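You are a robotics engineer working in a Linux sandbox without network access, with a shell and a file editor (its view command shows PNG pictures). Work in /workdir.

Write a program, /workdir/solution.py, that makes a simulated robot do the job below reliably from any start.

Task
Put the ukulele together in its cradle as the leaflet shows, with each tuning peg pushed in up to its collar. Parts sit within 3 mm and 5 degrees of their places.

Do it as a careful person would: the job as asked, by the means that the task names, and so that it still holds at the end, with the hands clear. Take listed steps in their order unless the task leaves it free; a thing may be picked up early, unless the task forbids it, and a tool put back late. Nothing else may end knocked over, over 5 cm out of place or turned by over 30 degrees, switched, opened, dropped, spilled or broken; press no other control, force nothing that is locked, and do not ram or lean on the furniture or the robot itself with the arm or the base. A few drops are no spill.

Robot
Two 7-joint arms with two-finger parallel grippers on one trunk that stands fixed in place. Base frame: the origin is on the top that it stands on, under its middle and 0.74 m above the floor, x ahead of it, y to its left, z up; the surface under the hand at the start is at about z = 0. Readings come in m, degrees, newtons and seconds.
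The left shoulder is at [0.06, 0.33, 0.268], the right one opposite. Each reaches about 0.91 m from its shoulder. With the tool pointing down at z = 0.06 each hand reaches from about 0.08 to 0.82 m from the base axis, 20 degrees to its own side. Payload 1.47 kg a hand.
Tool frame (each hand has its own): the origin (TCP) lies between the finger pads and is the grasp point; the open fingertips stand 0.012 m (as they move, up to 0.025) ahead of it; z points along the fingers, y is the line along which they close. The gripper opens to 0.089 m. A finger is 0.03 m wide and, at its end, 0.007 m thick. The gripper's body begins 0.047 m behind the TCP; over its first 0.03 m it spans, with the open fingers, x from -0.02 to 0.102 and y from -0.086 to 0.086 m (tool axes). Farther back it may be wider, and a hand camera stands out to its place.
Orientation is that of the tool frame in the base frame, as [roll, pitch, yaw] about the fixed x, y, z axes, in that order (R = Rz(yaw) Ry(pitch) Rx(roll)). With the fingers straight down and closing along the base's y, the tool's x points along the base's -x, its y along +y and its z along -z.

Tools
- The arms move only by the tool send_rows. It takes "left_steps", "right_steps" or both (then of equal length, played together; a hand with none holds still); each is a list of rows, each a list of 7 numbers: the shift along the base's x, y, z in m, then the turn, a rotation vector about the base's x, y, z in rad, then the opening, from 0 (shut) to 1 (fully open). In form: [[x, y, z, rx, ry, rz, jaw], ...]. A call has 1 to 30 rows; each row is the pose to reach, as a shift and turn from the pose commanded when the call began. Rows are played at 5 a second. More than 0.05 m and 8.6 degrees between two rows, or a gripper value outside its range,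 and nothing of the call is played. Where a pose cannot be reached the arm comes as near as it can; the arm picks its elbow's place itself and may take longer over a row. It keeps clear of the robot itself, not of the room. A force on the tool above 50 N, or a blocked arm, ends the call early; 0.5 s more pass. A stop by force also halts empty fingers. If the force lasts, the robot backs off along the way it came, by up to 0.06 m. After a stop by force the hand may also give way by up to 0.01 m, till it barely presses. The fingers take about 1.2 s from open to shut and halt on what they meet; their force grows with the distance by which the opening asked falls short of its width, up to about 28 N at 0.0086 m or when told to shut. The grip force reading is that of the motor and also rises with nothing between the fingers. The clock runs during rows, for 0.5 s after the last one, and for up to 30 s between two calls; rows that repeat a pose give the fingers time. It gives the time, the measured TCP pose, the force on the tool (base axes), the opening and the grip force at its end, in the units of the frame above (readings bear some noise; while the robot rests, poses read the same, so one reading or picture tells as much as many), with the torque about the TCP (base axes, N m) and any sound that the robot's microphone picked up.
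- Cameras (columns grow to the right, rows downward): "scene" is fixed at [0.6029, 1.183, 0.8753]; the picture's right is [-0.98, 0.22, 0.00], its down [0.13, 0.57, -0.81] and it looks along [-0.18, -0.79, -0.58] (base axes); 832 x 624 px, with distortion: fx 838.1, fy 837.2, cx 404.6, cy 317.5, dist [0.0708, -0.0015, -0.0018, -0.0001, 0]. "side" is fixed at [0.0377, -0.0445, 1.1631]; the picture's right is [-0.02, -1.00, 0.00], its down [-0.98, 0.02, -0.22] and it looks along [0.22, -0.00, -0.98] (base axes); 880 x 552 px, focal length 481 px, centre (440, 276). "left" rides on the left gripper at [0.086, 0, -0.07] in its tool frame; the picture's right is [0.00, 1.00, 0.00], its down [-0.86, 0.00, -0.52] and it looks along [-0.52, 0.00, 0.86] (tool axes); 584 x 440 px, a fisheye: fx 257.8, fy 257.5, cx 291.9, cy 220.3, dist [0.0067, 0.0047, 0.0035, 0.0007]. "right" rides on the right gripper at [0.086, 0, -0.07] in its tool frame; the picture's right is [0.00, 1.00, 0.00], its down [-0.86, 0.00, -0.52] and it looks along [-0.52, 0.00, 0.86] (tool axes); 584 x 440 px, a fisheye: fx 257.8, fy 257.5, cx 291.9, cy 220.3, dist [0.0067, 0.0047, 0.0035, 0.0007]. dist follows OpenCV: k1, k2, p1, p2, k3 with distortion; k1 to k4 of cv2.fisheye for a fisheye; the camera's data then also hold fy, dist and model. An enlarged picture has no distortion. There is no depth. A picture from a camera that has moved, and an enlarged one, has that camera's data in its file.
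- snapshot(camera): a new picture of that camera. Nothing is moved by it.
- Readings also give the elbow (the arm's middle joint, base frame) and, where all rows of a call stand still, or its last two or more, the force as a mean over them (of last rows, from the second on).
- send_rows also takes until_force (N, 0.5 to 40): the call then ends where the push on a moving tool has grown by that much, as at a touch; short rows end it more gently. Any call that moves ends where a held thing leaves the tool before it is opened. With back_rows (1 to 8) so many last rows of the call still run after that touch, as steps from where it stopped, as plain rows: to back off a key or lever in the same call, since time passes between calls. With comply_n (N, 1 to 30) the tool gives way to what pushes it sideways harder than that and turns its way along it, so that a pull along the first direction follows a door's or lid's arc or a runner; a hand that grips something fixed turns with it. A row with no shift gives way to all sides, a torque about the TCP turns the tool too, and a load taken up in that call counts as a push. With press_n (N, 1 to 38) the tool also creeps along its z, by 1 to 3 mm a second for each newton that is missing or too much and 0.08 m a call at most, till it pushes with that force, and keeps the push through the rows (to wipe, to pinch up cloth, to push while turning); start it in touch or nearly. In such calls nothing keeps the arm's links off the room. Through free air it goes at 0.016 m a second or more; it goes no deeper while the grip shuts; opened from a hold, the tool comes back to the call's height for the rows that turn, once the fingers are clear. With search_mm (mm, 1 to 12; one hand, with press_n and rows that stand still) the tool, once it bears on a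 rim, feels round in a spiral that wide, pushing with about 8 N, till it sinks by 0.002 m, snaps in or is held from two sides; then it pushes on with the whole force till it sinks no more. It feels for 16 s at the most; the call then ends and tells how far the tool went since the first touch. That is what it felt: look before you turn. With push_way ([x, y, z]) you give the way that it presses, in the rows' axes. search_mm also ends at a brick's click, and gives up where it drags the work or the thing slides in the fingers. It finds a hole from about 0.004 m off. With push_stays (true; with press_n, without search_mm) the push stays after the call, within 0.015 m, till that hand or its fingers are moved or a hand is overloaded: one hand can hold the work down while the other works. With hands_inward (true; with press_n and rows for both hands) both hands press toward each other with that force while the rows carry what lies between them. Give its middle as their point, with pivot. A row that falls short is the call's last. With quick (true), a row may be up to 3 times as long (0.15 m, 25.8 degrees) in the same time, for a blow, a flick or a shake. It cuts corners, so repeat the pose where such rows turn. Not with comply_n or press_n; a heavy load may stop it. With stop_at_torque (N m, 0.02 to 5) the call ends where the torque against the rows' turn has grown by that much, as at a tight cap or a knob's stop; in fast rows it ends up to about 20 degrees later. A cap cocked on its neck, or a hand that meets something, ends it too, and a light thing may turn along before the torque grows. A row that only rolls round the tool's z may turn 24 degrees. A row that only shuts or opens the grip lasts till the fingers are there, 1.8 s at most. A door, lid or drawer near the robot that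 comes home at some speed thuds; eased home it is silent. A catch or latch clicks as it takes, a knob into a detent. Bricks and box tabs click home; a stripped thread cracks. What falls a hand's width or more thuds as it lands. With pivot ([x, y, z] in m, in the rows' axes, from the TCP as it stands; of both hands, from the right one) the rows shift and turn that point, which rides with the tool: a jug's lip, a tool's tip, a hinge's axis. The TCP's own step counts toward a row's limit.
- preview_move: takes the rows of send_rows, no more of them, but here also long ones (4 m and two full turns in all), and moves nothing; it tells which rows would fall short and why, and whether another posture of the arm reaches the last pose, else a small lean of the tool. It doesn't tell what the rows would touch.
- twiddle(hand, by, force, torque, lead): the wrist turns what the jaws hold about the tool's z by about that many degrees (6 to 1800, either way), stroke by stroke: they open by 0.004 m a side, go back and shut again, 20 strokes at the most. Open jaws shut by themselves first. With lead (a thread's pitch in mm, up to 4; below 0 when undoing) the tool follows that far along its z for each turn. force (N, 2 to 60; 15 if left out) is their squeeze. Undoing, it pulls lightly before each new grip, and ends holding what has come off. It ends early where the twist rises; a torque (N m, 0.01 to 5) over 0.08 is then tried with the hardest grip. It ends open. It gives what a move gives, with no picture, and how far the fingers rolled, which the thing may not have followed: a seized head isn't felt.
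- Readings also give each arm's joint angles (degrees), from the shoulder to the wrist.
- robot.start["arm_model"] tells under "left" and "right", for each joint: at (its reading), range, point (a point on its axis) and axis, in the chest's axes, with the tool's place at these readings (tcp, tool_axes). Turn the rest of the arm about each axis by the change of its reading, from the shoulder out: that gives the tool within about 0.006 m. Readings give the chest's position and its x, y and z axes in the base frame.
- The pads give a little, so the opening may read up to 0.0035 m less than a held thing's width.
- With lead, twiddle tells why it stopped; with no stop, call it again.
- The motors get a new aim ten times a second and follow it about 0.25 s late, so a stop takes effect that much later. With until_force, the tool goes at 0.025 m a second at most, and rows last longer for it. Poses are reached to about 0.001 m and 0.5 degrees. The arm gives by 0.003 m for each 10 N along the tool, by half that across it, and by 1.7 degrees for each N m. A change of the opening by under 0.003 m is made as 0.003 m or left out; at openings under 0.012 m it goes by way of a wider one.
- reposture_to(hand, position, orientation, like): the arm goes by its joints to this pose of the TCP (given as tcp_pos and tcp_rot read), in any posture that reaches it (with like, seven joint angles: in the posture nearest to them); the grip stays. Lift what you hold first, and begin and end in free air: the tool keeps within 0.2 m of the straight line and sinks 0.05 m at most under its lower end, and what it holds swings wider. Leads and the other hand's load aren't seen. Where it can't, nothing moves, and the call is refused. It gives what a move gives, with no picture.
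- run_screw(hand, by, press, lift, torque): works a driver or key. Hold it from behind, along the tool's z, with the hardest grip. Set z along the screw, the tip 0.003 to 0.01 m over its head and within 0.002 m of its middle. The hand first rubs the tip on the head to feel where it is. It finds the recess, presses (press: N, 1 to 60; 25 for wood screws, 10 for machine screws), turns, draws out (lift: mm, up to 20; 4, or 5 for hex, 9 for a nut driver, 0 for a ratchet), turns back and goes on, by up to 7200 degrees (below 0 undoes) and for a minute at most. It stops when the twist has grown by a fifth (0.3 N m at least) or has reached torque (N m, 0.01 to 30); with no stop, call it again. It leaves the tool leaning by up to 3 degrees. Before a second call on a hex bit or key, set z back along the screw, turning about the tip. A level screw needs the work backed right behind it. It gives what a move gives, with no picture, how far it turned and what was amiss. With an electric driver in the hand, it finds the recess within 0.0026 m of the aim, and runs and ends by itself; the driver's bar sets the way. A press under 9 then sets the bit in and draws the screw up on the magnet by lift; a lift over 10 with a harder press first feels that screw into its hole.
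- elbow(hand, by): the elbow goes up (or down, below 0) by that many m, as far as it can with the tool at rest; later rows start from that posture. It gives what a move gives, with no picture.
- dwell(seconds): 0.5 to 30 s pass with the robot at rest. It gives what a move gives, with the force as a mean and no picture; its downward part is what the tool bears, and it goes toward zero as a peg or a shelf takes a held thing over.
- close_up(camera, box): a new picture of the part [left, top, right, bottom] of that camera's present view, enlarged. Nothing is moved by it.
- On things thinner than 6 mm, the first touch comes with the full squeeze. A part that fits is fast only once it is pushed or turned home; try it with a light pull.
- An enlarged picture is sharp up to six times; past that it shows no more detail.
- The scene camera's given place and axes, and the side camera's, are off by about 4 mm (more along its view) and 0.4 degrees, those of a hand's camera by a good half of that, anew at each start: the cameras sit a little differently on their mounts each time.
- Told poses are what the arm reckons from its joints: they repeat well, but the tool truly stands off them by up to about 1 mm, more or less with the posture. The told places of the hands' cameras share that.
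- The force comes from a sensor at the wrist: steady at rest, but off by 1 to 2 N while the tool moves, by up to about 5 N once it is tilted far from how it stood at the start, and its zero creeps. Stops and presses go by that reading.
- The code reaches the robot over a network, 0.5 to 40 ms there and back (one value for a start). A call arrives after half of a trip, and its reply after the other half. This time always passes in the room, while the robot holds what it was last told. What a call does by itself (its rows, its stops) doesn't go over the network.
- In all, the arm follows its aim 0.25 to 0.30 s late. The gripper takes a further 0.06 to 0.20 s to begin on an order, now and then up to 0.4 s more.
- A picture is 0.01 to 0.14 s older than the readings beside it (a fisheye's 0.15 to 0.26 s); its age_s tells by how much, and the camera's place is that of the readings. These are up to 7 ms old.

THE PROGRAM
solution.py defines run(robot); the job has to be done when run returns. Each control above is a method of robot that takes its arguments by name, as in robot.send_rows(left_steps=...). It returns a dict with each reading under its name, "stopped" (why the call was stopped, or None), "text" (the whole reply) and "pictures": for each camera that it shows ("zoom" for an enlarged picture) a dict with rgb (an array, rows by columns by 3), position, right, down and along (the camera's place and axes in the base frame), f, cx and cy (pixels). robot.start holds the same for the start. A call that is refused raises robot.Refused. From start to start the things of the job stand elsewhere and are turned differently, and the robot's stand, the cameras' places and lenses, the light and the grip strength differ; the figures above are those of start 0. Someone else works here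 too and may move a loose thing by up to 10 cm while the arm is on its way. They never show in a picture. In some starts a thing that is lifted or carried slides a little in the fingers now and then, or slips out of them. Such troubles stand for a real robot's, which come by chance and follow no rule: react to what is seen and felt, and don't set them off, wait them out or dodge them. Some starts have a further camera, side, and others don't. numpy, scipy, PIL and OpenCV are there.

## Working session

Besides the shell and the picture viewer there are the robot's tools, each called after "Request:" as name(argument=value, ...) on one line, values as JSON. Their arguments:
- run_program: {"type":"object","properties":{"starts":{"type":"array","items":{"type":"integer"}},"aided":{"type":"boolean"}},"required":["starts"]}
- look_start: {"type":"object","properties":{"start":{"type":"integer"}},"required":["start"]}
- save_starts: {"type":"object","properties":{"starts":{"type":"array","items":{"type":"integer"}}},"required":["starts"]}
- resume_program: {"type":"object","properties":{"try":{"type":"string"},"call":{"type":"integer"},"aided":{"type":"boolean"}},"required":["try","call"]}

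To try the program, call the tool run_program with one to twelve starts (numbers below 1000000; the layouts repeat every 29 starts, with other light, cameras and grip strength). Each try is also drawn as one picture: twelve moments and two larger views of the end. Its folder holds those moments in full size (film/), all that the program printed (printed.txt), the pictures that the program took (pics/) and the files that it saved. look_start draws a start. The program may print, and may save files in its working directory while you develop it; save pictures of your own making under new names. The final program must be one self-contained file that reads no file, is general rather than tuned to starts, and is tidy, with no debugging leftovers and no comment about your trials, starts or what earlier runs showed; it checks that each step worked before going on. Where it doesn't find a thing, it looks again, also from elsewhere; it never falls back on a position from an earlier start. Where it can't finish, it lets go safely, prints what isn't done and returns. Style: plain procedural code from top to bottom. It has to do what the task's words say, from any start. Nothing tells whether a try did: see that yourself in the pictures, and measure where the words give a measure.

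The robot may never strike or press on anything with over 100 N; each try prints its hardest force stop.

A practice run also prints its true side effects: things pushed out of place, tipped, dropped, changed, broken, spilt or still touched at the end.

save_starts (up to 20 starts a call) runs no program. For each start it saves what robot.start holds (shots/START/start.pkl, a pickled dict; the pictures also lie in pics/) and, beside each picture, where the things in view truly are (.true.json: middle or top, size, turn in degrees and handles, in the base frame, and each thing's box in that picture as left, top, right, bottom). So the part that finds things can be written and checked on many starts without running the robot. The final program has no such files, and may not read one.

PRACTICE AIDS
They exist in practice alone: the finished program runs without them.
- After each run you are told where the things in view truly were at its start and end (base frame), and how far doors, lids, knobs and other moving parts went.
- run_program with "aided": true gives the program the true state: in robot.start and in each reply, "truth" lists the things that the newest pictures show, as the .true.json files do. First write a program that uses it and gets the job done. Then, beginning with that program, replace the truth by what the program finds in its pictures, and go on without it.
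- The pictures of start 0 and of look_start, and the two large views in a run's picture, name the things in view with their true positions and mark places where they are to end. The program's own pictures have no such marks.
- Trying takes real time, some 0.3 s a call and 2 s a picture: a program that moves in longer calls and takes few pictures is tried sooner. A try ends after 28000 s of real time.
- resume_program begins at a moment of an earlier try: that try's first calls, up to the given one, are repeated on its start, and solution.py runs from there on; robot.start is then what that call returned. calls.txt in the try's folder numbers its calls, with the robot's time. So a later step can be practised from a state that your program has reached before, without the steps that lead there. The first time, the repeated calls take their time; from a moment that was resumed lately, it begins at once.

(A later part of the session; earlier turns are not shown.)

View /workdir/tmp/m403_b.png

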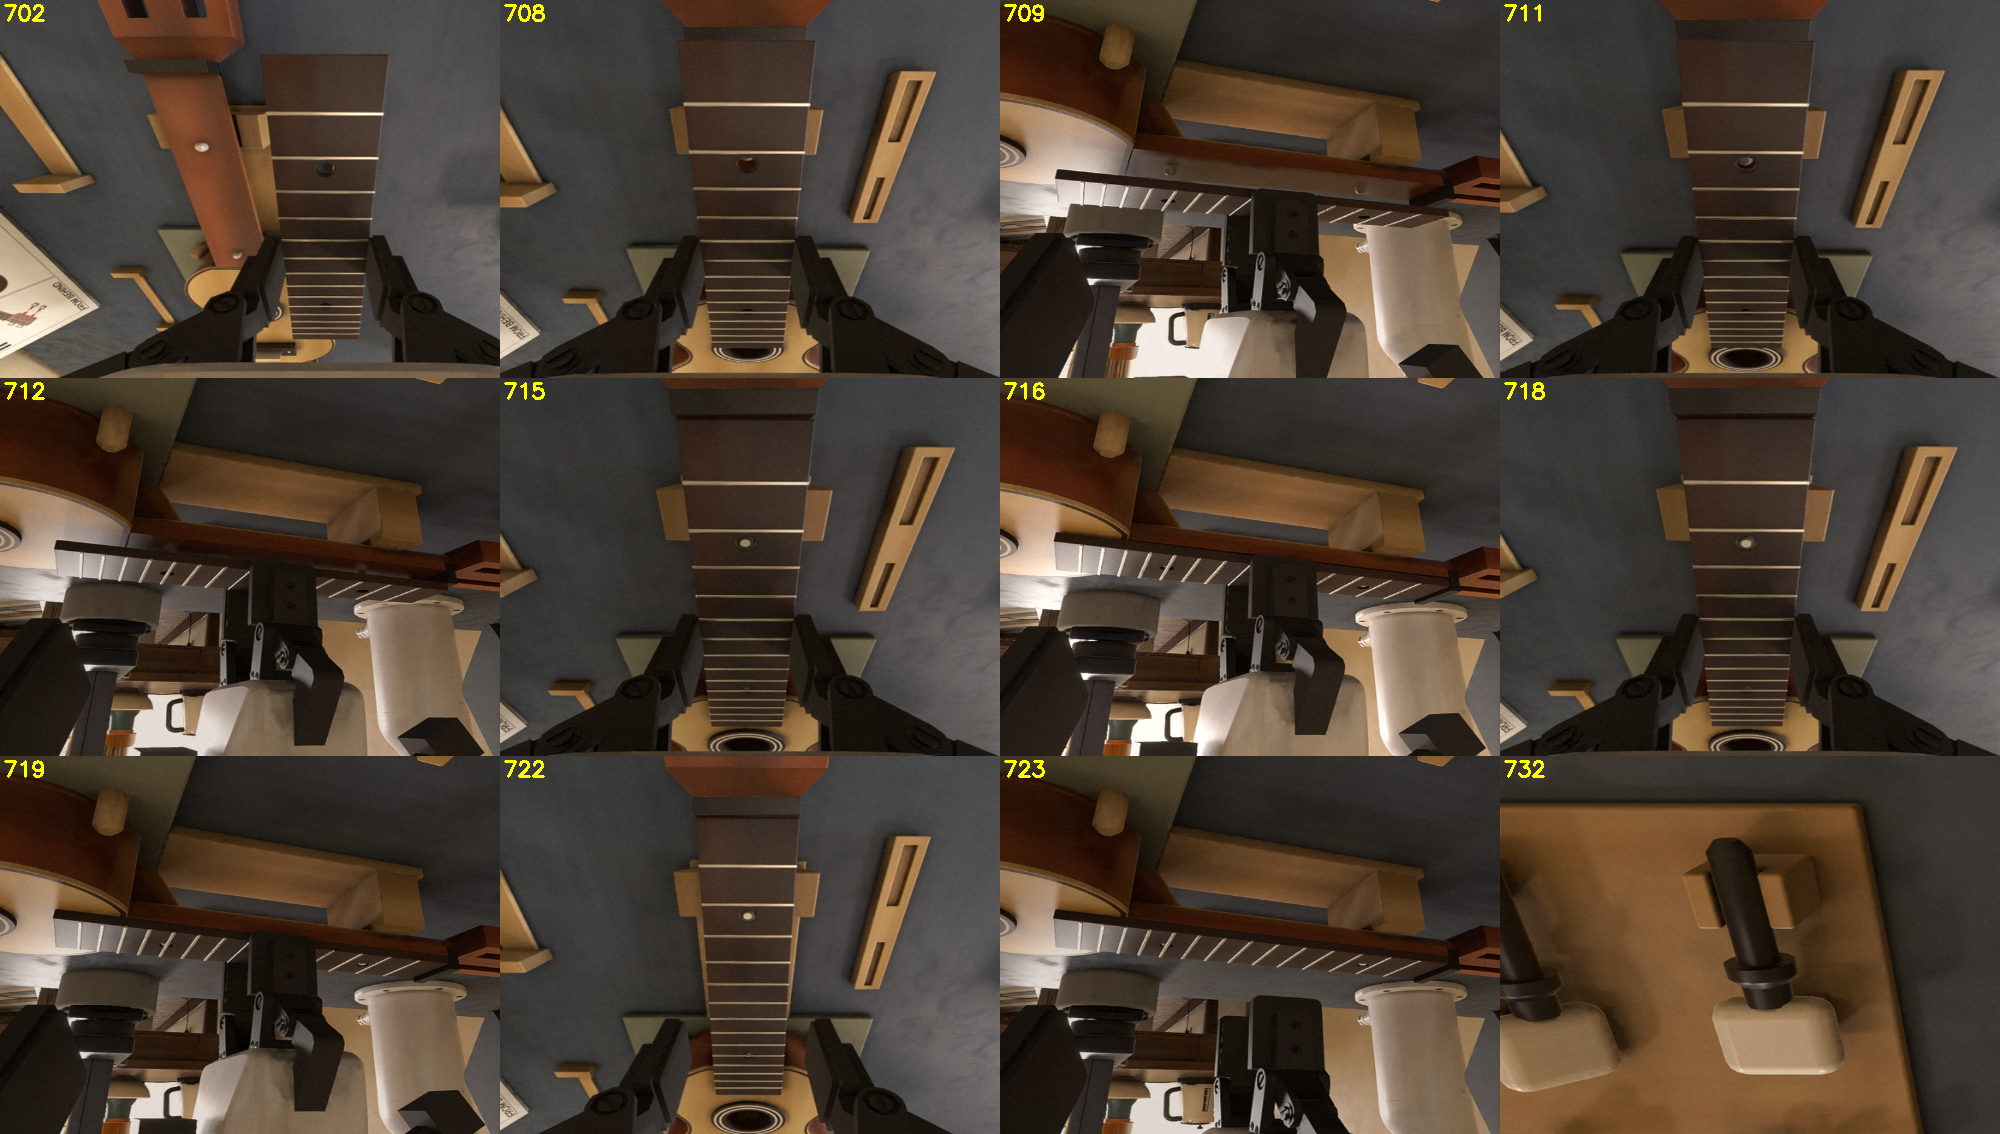

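```bash
cd /workdir; python3 - <<'E'
import glob,re,numpy as np
for f in sorted(glob.glob('runs/03[6-9]_*/dbg.txt')+glob.glob('runs/04[0-2]_*/dbg.txt')):
    seqs=[];cur=[];lines=open(f).read().split('\n')
    for i,l in enumerate(lines):
        if '] squeeze' in l:
            v=[float(x) for x in re.findall(r'-?\d+\.?\d*',l.split('squeeze')[1])]
            if len(v)==10: cur.append(v)
        elif '] unwound' in l and cur:
            kind='H'; seen=''
            for m in lines[i+1:i+5]:
                if '] seen' in m: kind='S'; seen=m.split('seen')[1].split()[0]; break
                if 'squeeze' in m: break
            a=np.array(cur); cur=[]
            seqs.append(f"{kind}{len(a)}:F{a[:,1].max():.0f}"+(f"/z{np.abs(a[:,7]).max():.1f}/{np.abs(a[:,9]).max():.1f}>{float(seen):.0f}" if kind=='S' else ''))
    if seqs: print(f.split('/')[1],' '.join(seqs))
E
```

```text
036_start300 S12:F6/z0.9/3.4>17 S10:F6/z1.6/1.3>9 H20:F16 S12:F6/z0.9/2.8>16 S9:F5/z0.7/0.5>8 H21:F16 S17:F13/z0.9/0.7>17 S16:F13/z1.3/0.8>9 H26:F26 S11:F8/z1.1/0.6>18 S11:F8/z1.7/0.6>8 H17:F17
036_start301 S12:F7/z0.7/0.9>17 S10:F7/z1.7/4.4>13 H21:F14 S17:F13/z1.1/2.7>19 S15:F12/z2.2/2.8>11 H28:F21 S13:F10/z1.5/1.0>17 S12:F10/z1.9/1.3>9 H20:F18 S9:F5/z1.7/1.1>16 S10:F5/z1.0/0.4>8 H17:F12
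036_start302 S17:F12/z1.7/3.5>19 S15:F11/z3.5/1.9>12 H28:F24 S15:F10/z2.2/1.5>15 H24:F17 S17:F13/z1.3/0.6>17 S15:F13/z2.0/0.7>8 H20:F19 S12:F7/z1.4/0.9>17 S11:F7/z0.9/0.7>10 H17:F13
036_start303 S17:F10/z1.8/2.7>18 S14:F9/z3.6/2.5>11 H23:F17 S13:F8/z1.0/1.1>17 S12:F8/z1.6/2.7>10 H23:F21 S10:F3/z0.8/0.2>24 S13:F11/z0.9/1.0>18 S15:F9/z1.0/1.5>10 H19:F19 S12:F9/z1.3/0.6>17 S13:F8/z1.6/0.7>8 H20:F16
036_start304 S11:F5/z1.6/2.5>19 S8:F4/z1.3/0.9>11 H18:F11 S16:F12/z0.9/1.8>19 S15:F11/z2.5/1.9>10 H24:F19 S13:F9/z0.9/0.7>16 S11:F8/z0.9/0.7>8 H17:F15 S17:F12/z1.0/0.6>18 S15:F11/z1.1/0.8>10 H22:F18
036_start306 S12:F8/z1.6/2.5>18 S11:F7/z2.6/2.2>12 H20:F15 S13:F10/z0.9/0.8>18 S11:F8/z1.2/1.7>11 H33:F27 S13:F8/z0.6/0.7>18 S9:F8/z0.9/0.9>12 H20:F19 S15:F12/z0.6/0.3>17 S15:F11/z1.4/0.7>11 H24:F20
036_start307 S18:F12/z1.4/2.5>18 S16:F12/z3.4/2.2>11 H22:F20 S19:F13/z1.3/1.5>18 S18:F13/z3.2/1.7>9 H23:F21 S17:F12/z1.6/0.9>17 S16:F12/z1.7/0.7>10 H26:F22 S13:F8/z0.4/0.9>17 S12:F7/z0.7/0.5>11 H22:F17
040_start310 S11:F4/z0.7/0.2>24 S12:F5/z1.9/0.4>20 S13:F8/z1.2/1.5>12 H22:F14 S9:F1/z0.7/0.1>13 H24:F10 S11:F6/z1.9/0.4>14 H20:F17 S16:F11/z0.7/1.2>17 S17:F12/z1.6/1.0>6 H22:F20
040_start315 S14:F6/z0.8/0.3>22 S14:F9/z1.9/1.9>15 H29:F20 S15:F6/z1.3/0.6>20 S13:F10/z2.5/1.3>12 H26:F18 S10:F7/z2.5/0.5>16 S9:F5/z0.9/0.8>7 H15:F15 S10:F6/z1.4/0.6>18 S10:F4/z0.7/0.8>9 H17:F12
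040_start316 S13:F7/z1.2/1.2>17 S11:F7/z2.6/1.3>10 H16:F14 S12:F5/z2.1/0.9>16 S8:F4/z1.2/0.9>9 H16:F12 S13:F9/z1.2/0.6>18 S14:F9/z1.2/1.1>8 H23:F18 S17:F12/z0.7/1.0>17 S17:F12/z0.6/1.4>10 H27:F23
040_start321 S10:F4/z0.8/3.0>20 S9:F4/z1.4/1.4>12 H18:F12 S15:F9/z0.8/2.4>17 S13:F9/z2.5/1.9>9 H20:F16 S10:F3/z1.0/0.6>24 S11:F6/z0.8/0.7>12 H17:F14 S15:F11/z1.3/0.6>17 S14:F11/z2.4/1.5>9 H24:F20
040_start323 S12:F7/z0.9/2.4>16 S12:F8/z0.9/1.4>8 H18:F14 S12:F10/z2.1/1.3>20 S12:F9/z1.5/1.6>13 H25:F17 S11:F4/z1.5/0.9>14 H16:F11 S11:F6/z0.8/0.6>18 S11:F6/z0.9/0.8>9 H18:F13
040_start324 S10:F6/z0.8/0.8>18 S9:F5/z0.9/1.3>10 H17:F12 S16:F12/z1.4/1.2>18 S14:F10/z2.8/1.3>11 H32:F28 S10:F6/z1.4/0.4>17 S8:F5/z0.8/0.8>10 H15:F12 S10:F5/z0.6/0.5>17 S9:F4/z0.7/0.3>9 H14:F11
040_start334 S12:F7/z1.4/2.0>18 S10:F6/z0.7/1.3>13 H19:F14 S19:F21/z2.3/1.8>10 H34:F27 S14:F10/z1.8/0.5>17 S14:F9/z2.1/1.7>7 H21:F20 S14:F9/z1.4/0.7>16 S12:F8/z0.8/0.3>8 H18:F15
042_start342 S11:F6/z0.8/4.0>18 S9:F4/z0.7/1.4>9 H18:F15 S9:F0/z0.3/0.8>13 H27:F16 S17:F12/z1.0/0.4>17 S15:F13/z1.5/1.3>10 H22:F20 S14:F12/z1.1/0.8>19 S13:F11/z1.0/0.6>10 H23:F24
042_start344 S12:F3/z0.6/0.2>24 S14:F7/z0.4/1.4>18 S10:F5/z0.8/1.4>10 H20:F14 S14:F4/z0.9/0.6>21 S13:F9/z1.2/0.5>12 H28:F15 S21:F26/z1.8/0.9>26 S14:F12/z0.7/0.5>17 S11:F10/z2.0/1.4>10 H30:F32 S15:F10/z1.7/0.6>14 H25:F18
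042_start348 S13:F7/z0.9/3.2>20 S10:F6/z1.2/0.7>13 H22:F14 S11:F11/z1.4/1.5>19 S13:F9/z0.7/1.3>10 H28:F22 S11:F5/z0.9/0.4>16 S9:F5/z2.0/1.2>8 H17:F15 S14:F10/z2.2/1.3>18 S12:F11/z0.6/0.7>11 H20:F17
042_start351 S12:F5/z0.5/2.5>18 S10:F6/z1.1/1.1>11 H18:F13 S18:F13/z1.7/2.5>17 S18:F13/z3.1/1.2>9 H21:F20 S12:F8/z1.0/0.3>16 S11:F7/z1.7/1.9>8 H17:F16 S13:F9/z0.9/0.4>16 S13:F9/z1.3/0.7>8 H20:F16
042_start353 S16:F11/z1.4/3.5>18 S15:F11/z3.0/2.9>9 H23:F19 S12:F10/z1.3/1.1>18 S11:F7/z1.6/1.1>11 H27:F21 S12:F8/z1.3/0.3>17 S11:F8/z1.0/0.9>10 H20:F15 S22:F25/z1.1/0.8>27 S22:F26/z1.3/1.2>26 S21:F26/z1.1/0.6>27 S22:F26/z1.5/1.2>26 S11:F6/z1.2/0.6>17 S10:F6/z0.4/0.8>9 H36:F34
042_start358 S19:F13/z2.0/3.0>18 S15:F12/z3.1/2.8>11 H23:F19 S11:F5/z1.0/1.2>14 H18:F11 S9:F7/z1.1/1.0>18 S9:F5/z1.9/1.5>11 H16:F13 S10:F6/z1.2/0.4>16 S9:F7/z1.5/0.7>9 H14:F13
042_start366 S10:F3/z1.2/1.5>19 S10:F4/z1.5/1.8>12 H20:F12 S18:F13/z2.1/2.5>18 S15:F11/z3.8/1.8>10 H28:F24 S12:F9/z1.8/1.3>17 S11:F9/z2.5/2.4>10 H17:F16 S14:F8/z0.6/0.5>15 S10:F8/z0.7/0.7>8 H17:F17
042_start368 S21:F22/z2.2/2.5>7 H34:F29 S10:F6/z2.0/1.1>17 S8:F3/z0.5/1.0>9 H20:F12 S11:F4/z0.7/1.0>16 S8:F4/z1.0/0.3>7 H12:F12 S11:F6/z1.7/0.7>17 S9:F5/z0.7/0.4>10 H18:F13
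```

```bash
cd /workdir; python3 - <<'E'
import glob,os,cv2,numpy as np
ks=[773,790,791,816,817,854,871,896]
ims=[]
for k in [790,816,871,896,791,817,872,897]:
    im=cv2.imread(f'runs/044_start403/pics/{k}_zoom.png'); print(k,im.shape); h,w=im.shape[:2]
    if k in (790,816,871,896): c=im[int(h*.45):,int(w*.25):int(w*.75)]
    else: c=im[int(h*.4):int(h*.95),int(w*.35):int(w*.85)]
    c=cv2.resize(c,(500,415),interpolation=cv2.INTER_CUBIC); c=np.clip(255*(c/255.)**0.65,0,255).astype(np.uint8); cv2.putText(c,str(k),(3,20),0,0.7,(0,255,255),2); ims.append(c)
n=4
cv2.imwrite('tmp/m403_b.png',np.vstack([np.hstack(ims[i:i+n]) for i in range(0,len(ims),n)]))
E
cat runs/044_start403/pics/790_zoom.json; echo; cat runs/044_start403/pics/816_zoom.json; echo; cat runs/044_start403/pics/871_zoom.json; echo; cat runs/044_start403/pics/896_zoom.json; grep -n -i -B2 -A22 "def peg" src/c_parts*.py | head -90
```

```text
790 (584, 584, 3)
816 (584, 584, 3)
871 (584, 584, 3)
896 (584, 584, 3)
791 (584, 584, 3)
817 (584, 584, 3)
872 (584, 584, 3)
897 (584, 584, 3)
{"position": [0.3287, -0.2111, 0.1435], "right": [0.0038, -0.9999, -0.016], "down": [-0.8691, -0.0112, 0.4944], "along": [-0.4945, 0.012, -0.8691], "f": 395.9, "cx": 294.6, "cy": 419.5, "age_s": 0.203}
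{"position": [0.341, -0.2113, 0.1438], "right": [0.0065, -0.9998, -0.0191], "down": [-0.8742, -0.0149, 0.4854], "along": [-0.4856, 0.0136, -0.8741], "f": 507.4, "cx": 293.3, "cy": 388.3, "age_s": 0.211}
{"position": [0.3312, -0.2079, 0.1443], "right": [0.0165, -0.9999, 0.005], "down": [-0.873, -0.012, 0.4877], "along": [-0.4876, -0.0125, -0.873], "f": 403.3, "cx": 286.3, "cy": 416.9, "age_s": 0.196}
{"position": [0.3572, -0.2036, 0.1458], "right": [0.0332, -0.9994, 0.0074], "down": [-0.8776, -0.0256, 0.4786], "along": [-0.4782, -0.0224, -0.878], "f": 647.4, "cx": 275.3, "cy": 345.5, "age_s": 0.226}src/c_parts.py-106-
src/c_parts.py-107-
src/c_parts.py:108:def peg_model():
src/c_parts.py-109-    button = []
src/c_parts.py-110-    for a, b in itertools.product(np.linspace(0, np.pi / 2, 4), repeat=2):
src/c_parts.py-111-        x, y, z = 4.06 * (np.array([np.cos(a) * np.cos(b), np.sin(a) * np.cos(b), np.sin(b)]) - 1)
src/c_parts.py-112-        button += corners(both(9.53 + x, -18.5), both(10.56 + y), both(4.55 + z))
src/c_parts.py-113-    profiles = [(3.96, -10), (3.96, -4)], [(3.96, -5), (5.7, -3.06), (5.7, 0)], [(3.48, -1), (3.48, 24.5), (1.67, 26.5)]
src/c_parts.py-114-    return model_of([solid(button)] + [turned(profile, axis=0) for profile in profiles], 0.7)
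src/c_parts.py-115-
src/c_parts.py-116-
src/c_parts.py-117-def rack_model():
src/c_parts.py-118-    pieces = [block(both(70), both(45), (-4.5, 0))]
src/c_parts.py-119-    for x, y in itertools.product(both(40), both(28)):
src/c_parts.py-120-        pieces += [block(both(4.9, x - 18.8), both(4.9, y), (-2, 10.7)),
src/c_parts.py-121-                   block(both(5.9, x + 14.2), both(7, y), (-2, 11.6))]
src/c_parts.py-122-        pieces += [block(both(5.9, x + 14.2), both(1.85, y + cheek), (-2, 17.3)) for cheek in both(6.05)]
src/c_parts.py-123-    return model_of(pieces, 1.5)
src/c_parts.py-124-
src/c_parts.py-125-
src/c_parts.py-126-def holder_model():
src/c_parts.py-127-    slots = [line(rectangle(xs, both(half), 0), light=-1) for xs, half in (((-56, -15), 2.7), ((16, 55), 3.6))]
src/c_parts.py-128-    return model_of([block(both(59.5), both(9), (-12, 0))] + slots, 1.5)
src/c_parts.py-129-
src/c_parts.py-130-
```

View /workdir/tmp/m403_b.png

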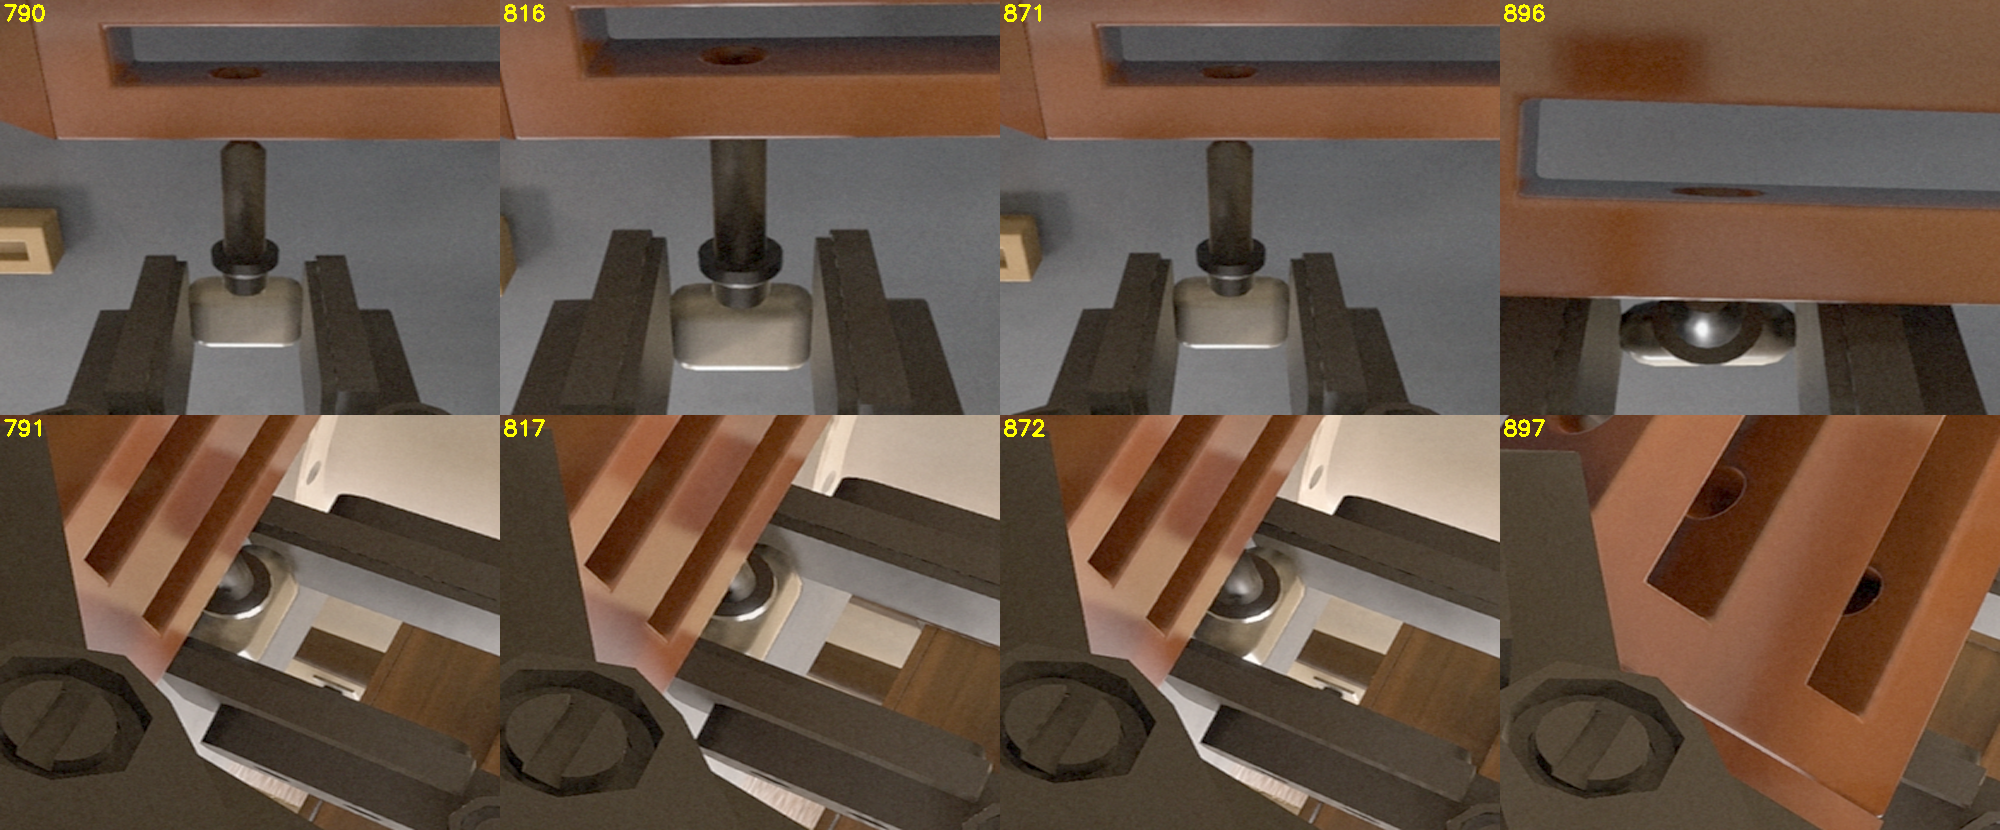

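```bash
cd /workdir; n=$(grep -n "does not go in" runs/042_start353/dbg.txt | head -1 | cut -d: -f1); sed -n "$((n-150)),$((n+75))p" runs/042_start353/dbg.txt | awk '/squeeze/{c++; if(c%7!=0) next} {print}' | cut -c1-220; echo ======; n=$(grep -n "seen 2[56]\." runs/042_start344/dbg.txt | tail -1 | cut -d: -f1); sed -n "$((n-35)),$((n+30))p" runs/042_start344/dbg.txt | awk '/squeeze/{c++; if(c%7!=0) next} {print}' | cut -c1-220
```

```text
[996] stance left 2.16 [14.43 -4.2 15.05][-163.47 -14.41 85.78] [71.0 6.0 -1.0 133.0 -25.0 23.0 0.0]
[1004] squeeze 3.19 5.1 3.27 [0.1 -0.55 0.61] [-0.1 -0.1 0.9 2.9]
[1011] squeeze 9.1 7.41 9.01 [1.6 0.15 1.41] [0.8 0.2 -1.0 0.3]
[1018] carried [0.09 -1.02] [16.8 -0.3 1.4] [-12.9 2.4 1.5]
[1019] unwound [3.1 1.0 1.6] [-2.8 0.0 0.7]
[1043] neck 0.77 [-1.8 -0.13 -0.2 -0.17 -0.07 -0.58]
[1043] sight 3 [0.79 0.77] host [0.01 0.0 -0.04 -0.11 0.01 -0.0] part [-0.01 -0.0 0.05 0.17 0.18 0.01]
[1043] examined peg True -0.0 [0.01 -0.64 -1.05 -0.66 -0.94 1.22]
[1043] RESULT peg -0.0 [0.01 -0.64 -1.05 -0.66 -0.94 1.22]
[1043] plan peg right True 8.29 0.0 21 30.0 [-19.5 0.0 20.93][180.0 0.0 180.0] [-54.0 -26.0 52.0 171.0 41.0 33.0 144.0]
[1051] resting [0.8]
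[1051] locate peg 0.8 [323.44 -388.01 18.83][-0.85 -0.64 -4.25] moved [1.57 1.25]
[1051] plan peg right True 9.7 0.0 21 30.0 [-19.5 0.0 20.93][180.0 0.0 180.0] [102.0 75.0 -96.0 166.0 80.0 76.0 120.0]
[1053] SAYS every row is in reach
[1057] grasped 21.3 21 [1.3 -0.4 1.7]
[1059] held 0.89 [0.93 -0.1 -1.25 -0.79 0.97 0.36]
[1064] neck 0.82 [-3.15 0.77 -1.22 -0.04 -0.01 -0.33]
[1064] sight 1 [0.81 0.91] host [-0.32 0.33 -0.3 -0.03 0.08 0.07] part [-1.41 -0.06 0.35 0.1 0.1 -0.35]
[1066] stance left 3.88 [14.88 -8.11 13.5][161.68 28.73 -99.04] [105.0 13.0 -30.0 137.0 19.0 -1.0 144.0]
[1077] neck 0.73 [2.15 -0.69 -0.68 -0.01 -0.18 -0.01]
[1077] sight 2 [0.78 0.87] host [-0.64 -2.0 0.16 0.0 -0.06 -0.08] part [-0.27 0.02 -0.24 0.07 0.2 0.46]
[1080] neck 0.78 [2.26 -2.79 -0.83 -0.07 -0.16 -0.11]
[1080] sight 2 [0.8 0.86] host [-0.24 -0.69 -0.15 -0.02 -0.1 -0.02] part [0.09 -0.12 -0.24 -0.06 0.18 0.03]
[1081] squeeze 0.0 0.0 0.0 [-0.39 0.14 0.08] [0.0 0.0 0.0 0.0]
[1088] squeeze 0.2 8.5 8.7 [-0.99 -0.26 -0.32] [0.0 -0.1 0.5 -0.1]
[1095] squeeze -0.0 17.2 17.0 [-1.29 -0.16 -0.12] [-0.2 -0.4 -0.4 0.0]
[1102] squeeze -0.0 25.3 25.89 [-1.19 -0.16 -0.42] [0.4 0.0 -0.6 0.5]
[1103] unwound [2.2 0.3 1.5] [-1.5 0.2 -0.8]
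[1105] neck 0.79 [0.54 -3.82 -0.85 -0.09 -0.29 -0.54]
[1105] sight 2 [0.81 0.85] host [-0.17 -0.74 -0.08 0.01 -0.03 -0.04] part [-0.35 -0.06 0.17 0.21 0.12 0.1]
[1105] seen 27.04 [27.05 0.61 0.31 0.2 0.05 0.56]
[1108] neck 0.79 [0.19 -4.37 -0.63 -0.06 -0.26 -0.54]
[1108] sight 2 [0.81 0.86] host [0.09 0.07 0.05 0.01 0.01 0.0] part [0.36 0.1 0.05 -0.03 -0.38 0.03]
[1115] squeeze 0.0 8.63 8.22 [-0.94 0.03 -0.39] [-2.6 -0.3 1.9 0.8]
[1122] squeeze 0.4 16.2 17.39 [-1.24 0.03 -0.49] [0.0 0.0 -0.9 0.2]
[1129] squeeze 0.4 24.3 25.09 [-1.74 0.03 -0.19] [0.1 0.1 -0.2 0.5]
[1131] unwound [3.8 0.6 1.3] [-3.2 -0.3 -1.5]
[1133] neck 0.78 [-1.89 -3.02 -0.75 -0.06 -0.12 -1.19]
[1133] sight 2 [0.8 0.9] host [0.36 -0.59 0.18 -0.04 -0.08 -0.12] part [-0.12 -0.21 -0.23 0.03 0.39 0.02]
[1133] seen 26.18 [26.15 -1.5 0.28 0.02 0.33 0.54]
[1136] neck 0.8 [-0.35 -4.98 -0.68 -0.07 -0.19 -0.87]
[1136] sight 2 [0.83 0.86] host [-0.0 -0.04 -0.01 0.01 -0.02 0.04] part [0.01 0.27 0.25 -0.03 0.01 -0.04]
[1142] squeeze 0.31 7.41 6.82 [-0.77 0.1 -0.02] [-0.9 -0.2 1.4 0.0]
[1149] squeeze 0.51 15.97 16.59 [-1.18 -0.4 -0.32] [1.3 -1.1 -0.6 0.1]
[1156] squeeze 0.6 24.0 25.01 [-1.68 0.2 -0.62] [0.0 -0.2 0.7 0.2]
[1158] unwound [2.8 0.2 1.6] [-2.0 0.8 -0.9]
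[1160] neck 0.77 [-2.31 -5.57 -0.84 -0.09 -0.22 -1.24]
[1160] sight 2 [0.81 0.85] host [-0.16 -0.53 -0.08 -0.0 -0.01 -0.03] part [-0.23 -0.23 -0.15 0.16 -0.09 0.03]
[1160] seen 26.87 [26.88 0.2 0.15 0.14 -0.02 0.78]
[1163] neck 0.78 [-2.0 -6.08 -0.91 -0.09 -0.22 -1.21]
[1163] sight 2 [0.81 0.85] host [0.31 0.03 0.15 -0.02 -0.02 -0.02] part [0.51 0.25 0.07 0.04 -0.08 -0.01]
[1169] squeeze 0.41 6.61 6.64 [-0.75 -0.21 -0.57] [-0.7 -0.1 1.9 0.6]
[1176] squeeze 0.51 14.72 14.81 [-0.95 -0.01 0.03] [-1.3 -0.4 0.7 -0.1]
[1183] squeeze 0.6 24.3 24.28 [-1.75 0.29 -0.17] [-0.4 -0.5 -0.6 0.1]
[1186] unwound [3.5 0.6 1.1] [-3.0 -1.1 -1.3]
[1188] neck 0.79 [-4.28 -5.88 -0.69 -0.09 -0.17 -1.61]
[1188] sight 2 [0.77 0.91] host [0.38 1.89 0.18 -0.01 0.01 -0.06] part [-0.4 0.12 -0.23 -0.02 0.37 -0.01]
[1188] seen 26.27 [26.19 -2.85 0.52 -0.04 0.01 0.46]
[1188] TROUBLE the peg does not go in @ install/install/start_peg
[1203] SAYS stopped in row 23 (right hand): touch
[1211] plan peg right True 10.2 0.0 21 30.0 [-19.5 0.0 20.93][180.0 0.0 180.0] [102.0 76.0 -96.0 166.0 80.0 77.0 120.0]
[1221] resting [0.82]
[1221] locate peg 0.82 [322.41 -387.28 18.09][-0.15 -0.33 -4.19] moved [1.49 0.73]
[1221] plan peg right True 9.32 0.0 21 30.0 [-19.5 0.0 20.93][180.0 0.0 180.0] [-58.0 -29.0 59.0 171.0 47.0 34.0 140.0]
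[1223] SAYS every row is in reach
[1227] grasped 21.3 21 [1.6 0.7 1.5]
[1229] held 0.9 [0.36 0.13 -1.17 0.15 0.98 -0.44]
[1233] REFUSED reposture_to it found no way there; nothing moved
[1239] neck 0.8 [-5.44 -1.97 -1.41 0.01 -0.08 -1.04]
[1239] sight 1 [0.8 0.91] host [-0.36 0.39 -0.36 -0.02 0.12 0.07] part [-1.37 0.03 0.13 0.25 0.05 -0.6]
[1241] stance left 3.91 [14.88 -8.11 13.5][161.68 28.73 -99.04] [105.0 13.0 -30.0 137.0 19.0 -1.0 144.0]
[1250] neck 0.75 [1.68 -2.36 -0.83 -0.05 -0.22 -0.15]
[1250] sight 2 [0.79 0.91] host [0.49 -1.4 0.24 -0.04 -0.1 -0.13] part [-0.48 -0.05 -0.32 -0.06 0.44 0.26]
[1253] neck 0.81 [2.28 -2.36 -0.75 -0.06 -0.17 -0.14]
[1253] sight 2 [0.81 0.9] host [0.0 -1.08 -0.01 -0.02 -0.06 -0.1] part [-0.25 -0.18 -0.07 -0.02 0.44 -0.02]
[1258] squeeze 0.6 3.29 4.3 [-1.08 -0.41 0.75] [1.6 -0.3 -0.5 -0.3]
[1265] unwound [2.6 0.6 0.7] [-1.7 0.2 -1.0]
[1267] neck 0.83 [2.23 -3.2 -0.69 -0.05 -0.31 -0.25]
[1267] sight 2 [0.83 0.9] host [0.2 -0.65 0.12 -0.02 -0.1 -0.1] part [0.04 0.13 0.08 -0.11 -0.06 -0.05]
[1267] seen 16.51 [16.51 0.59 -0.22 -0.24 0.5 0.09]
[1267] squeeze 0.0 0.0 0.0 [0.5 0.43 -0.26] [0.0 0.0 0.0 0.0]
[1274] squeeze 4.41 5.31 4.9 [0.3 -0.27 0.04] [-0.5 0.3 0.5 0.4]
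[1277] unwound [2.8 2.2 0.8] [-2.0 -0.4 -0.3]
[1279] neck 0.81 [2.68 -3.03 -0.66 -0.1 -0.14 -0.11]
[1279] sight 2 [0.82 0.9] host [0.05 -1.69 0.03 -0.04 -0.05 -0.05] part [0.25 0.32 0.06 -0.08 0.01 -0.05]
[1279] seen 8.78 [8.79 1.96 -0.02 0.05 0.2 -0.15]
[1283] neck 0.82 [2.43 -3.67 -1.23 -0.15 -0.26 -0.14]
[1283] sight 2 [0.85 0.86] host [0.07 -0.04 0.07 0.01 -0.05 -0.04] part [-0.12 -0.26 -0.51 0.13 0.4 0.1]
[1284] stance right 1.16 [15.0 0.0 16.21][180.0 0.0 -0.0] [18.0 -11.0 2.0 146.0 0.0 45.0 20.0]
[1288] stance left 2.42 [15.0 -8.11 14.04][-150.0 0.0 -0.0] [21.0 16.0 48.0 133.0 1.0 8.0 -116.0]
[1300] squeeze 0.3 4.7 3.9 [-1.03 -0.08 0.18] [-0.1 0.1 -0.2 0.4]
[1307] squeeze 8.9 7.0 7.1 [0.57 -0.38 -0.32] [-0.1 0.2 0.3 0.2]
[1314] squeeze 9.2 15.61 14.71 [-0.73 -0.38 -0.22] [-1.5 0.1 2.3 0.8]
[1321] squeeze 9.3 22.1 21.9 [-0.73 0.12 -0.22] [-0.9 0.1 0.4 -0.3]
======
[1013] plan peg left True 4.7 0.35 21 30.0 [-19.5 0.0 21.93][180.0 0.0 180.0] [-4.0 14.0 6.0 137.0 -0.0 32.0 32.0]
[1015] SAYS every row is in reach
[1019] grasped 21.2 21 [-0.3 -0.5 2.0]
[1021] held 0.91 [-0.0 0.47 -0.25 -0.2 0.33 -0.46]
[1027] neck 0.79 [2.09 -1.24 -1.79 -0.03 -0.02 1.14]
[1027] sight 1 [0.8 0.88] host [-0.61 -0.51 -0.59 -0.04 0.15 0.04] part [0.64 0.08 0.46 0.02 -0.15 -0.41]
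[1029] stance right 6.35 [20.73 -8.11 13.5][-150.0 16.0 -0.0] [35.0 -40.0 40.0 165.0 -1.0 70.0 -112.0]
[1038] neck 0.7 [-0.21 0.15 -2.51 -0.09 0.21 1.1]
[1038] sight 2 [0.75 0.9] host [-0.17 0.02 -0.08 -0.0 0.05 -0.0] part [-0.46 -0.02 -0.62 0.19 0.27 0.12]
[1041] neck 0.69 [4.21 0.38 0.06 0.02 -0.06 0.96]
[1041] sight 2 [0.77 0.78] host [-0.21 -0.02 -0.11 -0.0 0.01 -0.01] part [-0.52 0.19 -0.85 -0.15 -2.03 0.21]
[1048] squeeze 0.29 6.48 5.09 [0.05 -0.19 -0.14] [-0.9 1.1 0.4 0.1]
[1055] squeeze 0.99 16.11 15.3 [0.75 -0.19 -0.24] [0.4 0.7 -0.1 -0.2]
[1062] squeeze 1.59 25.7 25.11 [0.85 -0.39 0.46] [0.2 0.4 -0.8 -0.2]
[1063] unwound [1.6 -0.7 1.2] [-0.3 0.3 -1.4]
[1065] neck 0.65 [1.1 1.02 0.23 -0.08 -0.06 0.3]
[1065] sight 2 [0.84 0.94] host [0.01 0.14 -0.01 -0.04 -0.05 -0.06] part [1.42 0.11 1.66 0.09 3.98 -0.27]
[1065] seen 25.87 [25.8 0.19 1.54 0.24 4.25 0.34]
[1068] neck 0.7 [1.42 0.33 0.08 -0.12 -0.22 0.32]
[1068] sight 2 [0.79 0.9] host [0.07 -0.02 0.03 -0.01 -0.07 0.06] part [-0.01 -0.31 0.31 0.04 0.2 0.0]
[1075] squeeze 1.89 5.79 5.29 [-0.23 0.31 -0.16] [-1.8 0.6 0.8 0.0]
[1082] squeeze 8.29 11.8 12.11 [1.17 -0.19 -0.66] [0.5 0.1 -0.7 0.0]
[1083] unwound [1.7 -0.3 1.7] [-0.2 0.3 -1.0]
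[1085] neck 0.67 [0.93 0.61 -0.39 -0.12 -0.58 0.57]
[1085] sight 2 [0.76 0.91] host [-0.07 0.03 -0.04 -0.01 -0.11 0.11] part [-0.08 0.12 -0.21 0.07 0.03 -0.06]
[1085] seen 16.79 [16.79 0.04 0.2 0.4 0.66 -0.35]
[1091] squeeze 0.98 9.64 9.45 [0.5 0.2 -0.07] [-2.9 -1.8 2.6 0.9]
```

```bash
cd /workdir; cat dev/show.py | head -40; grep -n "^def " src/d_fit.py src/d_look.py src/b_shape.py; sed -n '/^def guess_of/,/^def /p;/^def best_fit/,/^def /p;/^def refit/,/^def /p' src/d_fit.py; sed -n '/^def guess_in_hand/,/^def /p;/^def picture/,/^def /p;/^def view_of/,/^def /p;/^def screens_for/,/^def /p' src/*.py
```

```text
# show.py run start call[:tag] ... : draws the fits logged at these calls
from t7 import *
def loadview(n,s,call,pose,_c={}):
    d=rundir(n,s)
    if d not in _c:
        L=pickle.load(open(d+'/log.pkl','rb'));F=sorted(glob.glob(d+'/pics/*_zoom.png'),key=lambda f:int(f.split('/')[-1].split('_')[0]))
        I=[i for i,(name,kw,r) in enumerate(L) if name=='close_up' and 'refused' not in r];_c[d]=L,dict(zip(I[::-1],F[::-1]))
    L,F=_c[d];c=load(F[call]);c.update(hand=L[call][1]['camera'],tag='wide',i=call);v=mk(c)
    if pose is not None: v.pose=pose
    r=[x[2] for x in L[:call+1] if 'left_tcp_pos' in x[2]][-1];v.tools={}
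    for h in HANDS:
        T=shift(*r[h+'_tcp_pos']);T[:3,:3]=Rotation.from_euler('xyz',r[h+'_tcp_rot'],degrees=True).as_matrix();v.tools[h]=T
        v.screens.append((gripper_model(round(r[h+'_opening']*1e3),0,2),T))
    return v
def entries(n,s):
    M=lambda a:CRADLE if a=='cradle' else KINDS[a].model
    for call,tag,vs,name,pose,scr in pickle.load(open(rundir(n,s)+'/show.pkl','rb')):
        yield Record(call=call,tag=tag,name=name,model=M(name),pose=pose,screens=[(M(a),p) for a,p in scr],views=lambda vs=vs:[loadview(n,s,c,p) for c,p in vs])
if __name__=='__main__':
    n=int(sys.argv[1]);ims=[];lab=[]
    for a in sys.argv[2:]:
        s,calls=a.split(':');s=int(s);E=list(entries(n,s))
        for c in calls.split(','):
            raw=c.endswith('r');c=int(c.rstrip('r'));e=[x for x in E if x.call==c]
            for v in (e[0].views() if e else [loadview(n,s,c,None)]):
                ims.append(draw(v,[] if raw else [(x.model,x.pose) for x in e],screens=[(x.model,x.pose) for x in e]+([q for q in e[0].screens if all(q[0] is not x.model for x in e)] if e else [])));lab.append(f'{s}:{v.i}')
    k=len(ims);sheet(ims,min(k,3) if k<=6 else 4 if k<=12 else 6,500 if k<=6 else 400 if k<=12 else 300,labels=lab)
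src/d_fit.py:6:def pixels(view, points):
src/d_fit.py:12:def in_picture(view, spots, margin=2):
src/d_fit.py:17:def colours_at(image, spots):
src/d_fit.py:22:def pierces(planes, eye, points):
src/d_fit.py:31:def hidden_by(screens, eye, points):
src/d_fit.py:43:def visible_edges(model, pose, view, screens=()):
src/d_fit.py:55:def find_edges(model, pose, view, index, reach):
src/d_fit.py:85:def edge_equations(model, pose, view, index, reach, *centres):
src/d_fit.py:94:def edge_score(model, pose, views, screens=()):
src/d_fit.py:106:def guess_of(model, pose, doubt, frame=None):
src/d_fit.py:112:def fit(guesses, views, screens=(), reach=1.5):
src/d_fit.py:147:def edge_field(colours):
src/d_fit.py:154:def rough_fit(guess, views, screens=(), rounds=12):
src/d_look.py:8:def tint(colours):
src/d_look.py:13:def table_tint(image):
src/d_look.py:18:def likeness(view, colours, colour):
src/d_look.py:23:def laid_flat(view, height, cell):
src/d_look.py:37:def plan_of(kind, lie):
src/d_look.py:57:def sightings(kind, lie, view):
src/d_look.py:85:def views_of(point, views, screens):
src/d_look.py:92:def colour_score(kind, pose, views):
src/d_look.py:98:def unexplained(view, screens):
src/d_look.py:108:def leanings(kind, pose):
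src/d_look.py:116:def search(kind, views, screens, fallen):
src/d_look.py:144:def calibrate(model, expected, views):
src/b_shape.py:3:def solid(points, drawn=True):
src/b_shape.py:20:def line(points, normal=UP, closed=True, light=0):
src/b_shape.py:27:def corners(xs, ys, zs):
src/b_shape.py:31:def block(xs, ys, zs, drawn=True):
src/b_shape.py:35:def both(half, middle=0.0):
src/b_shape.py:39:def at_height(points, z):
src/b_shape.py:43:def rectangle(xs, ys, z):
src/b_shape.py:47:def circle(radius, centre, axis=2, sides=24):
src/b_shape.py:53:def turned(profile, centre=(0, 0, 0), axis=2, sides=20, drawn=True):
src/b_shape.py:59:def thinned(points, spacing):
src/b_shape.py:63:def model_of(pieces, spacing=1.0):
def guess_of(model, pose, doubt, frame=None):
    """A pose to be refined. doubt is its spread along and about the axes of a frame, by default at its middle."""
    frame = shift(*apply(pose, model.point.mean(axis=0))) if frame is None else frame
    return Record(model=model, pose=pose, doubt=doubt, frame=frame, anchor=inv(pose) @ frame, score=0.0)


def fit(guesses, views, screens=(), reach=1.5):
def picture(cell, arm, points=None):
    """An undistorted view from a hand's camera: a wide one, or one enlarged to hold the points."""
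    box = WIDE_BOX
    if points is not None:
        rays = unit((apply(inv(arm.tool), points) - CAMERA_PLACE) @ CAMERA_AXES.T)
        spots = [292, 220] + 258 * np.arccos(rays[:, 2:]) * unit(rays[:, :2])
        low, high = np.clip([spots.min(axis=0), spots.max(axis=0)], [110, 0], [474, 370])
        half = np.clip(np.max(high - low) / 2 + 14, 45, 165)
        middle = np.clip((low + high) / 2, half, np.subtract([584, 440], half + 0.01))
        box = [*map(float, middle - half), *map(float, middle + half)]
    shot = cell.robot.close_up(camera=arm.name, box=box)["pictures"]["zoom"]
    told = shift(*shot["position"])
    told[:3, :3] = Rotation.from_matrix(np.c_[shot["right"], shot["down"], shot["along"]]).as_matrix()
    image = cv2.GaussianBlur(np.asarray(shot["rgb"], np.float32), (0, 0), 0.7)
    if points is None:
        arm.table = table_tint(image)
    return Record(arm=arm, told=told, pose=told @ arm.mount, f=shot["f"],
                  centre=np.array([shot["cx"], shot["cy"]]) - 0.5, image=image, table=arm.table,
                  open=np.ones(image.shape[:2], np.float32), fields={},
                  screens=[(gripper_model(round(each.opening), 0, 2), each.tool) for each in cell.arms])


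# ---------------------------------------------------------------- the survey

LOOKOUTS = {"left": [(0.42, 0.1, 180), (0.24, 0.08, 150), (0.3, 0.14, 60), (0.42, 0.42, 180)],
            "right": [(0.45, -0.12, 180), (0.24, -0.1, 210), (0.17, -0.06, 100), (0.52, -0.34, 180), (0.3, -0.42, 160)]}


def named(cell, name):
def screens_for(cell, *subjects):
    """The models and poses of all known things but the subjects."""
    screens = [(thing.kind.model, thing.pose) for thing in cell.things
               if not thing.strayed and all(thing is not each for each in subjects)]
    return screens + [(CRADLE, body.home @ shift_mm(z=-1.5)) for body in named(cell, "body") if body.home is not None]


def centre_of(thing):
def guess_in_hand(arm):
    """The load may have slid between the fingers, or turned about the line of their pinch."""
    pinch = arm.tool @ shift_mm(z=fingertip(arm.opening) - 4)
    return guess_of(arm.load.kind.model, arm.load.pose, spread((3, 0.7, 2), (1.5, 6, 1)), pinch)


def lying_flat(kind, pose):
```

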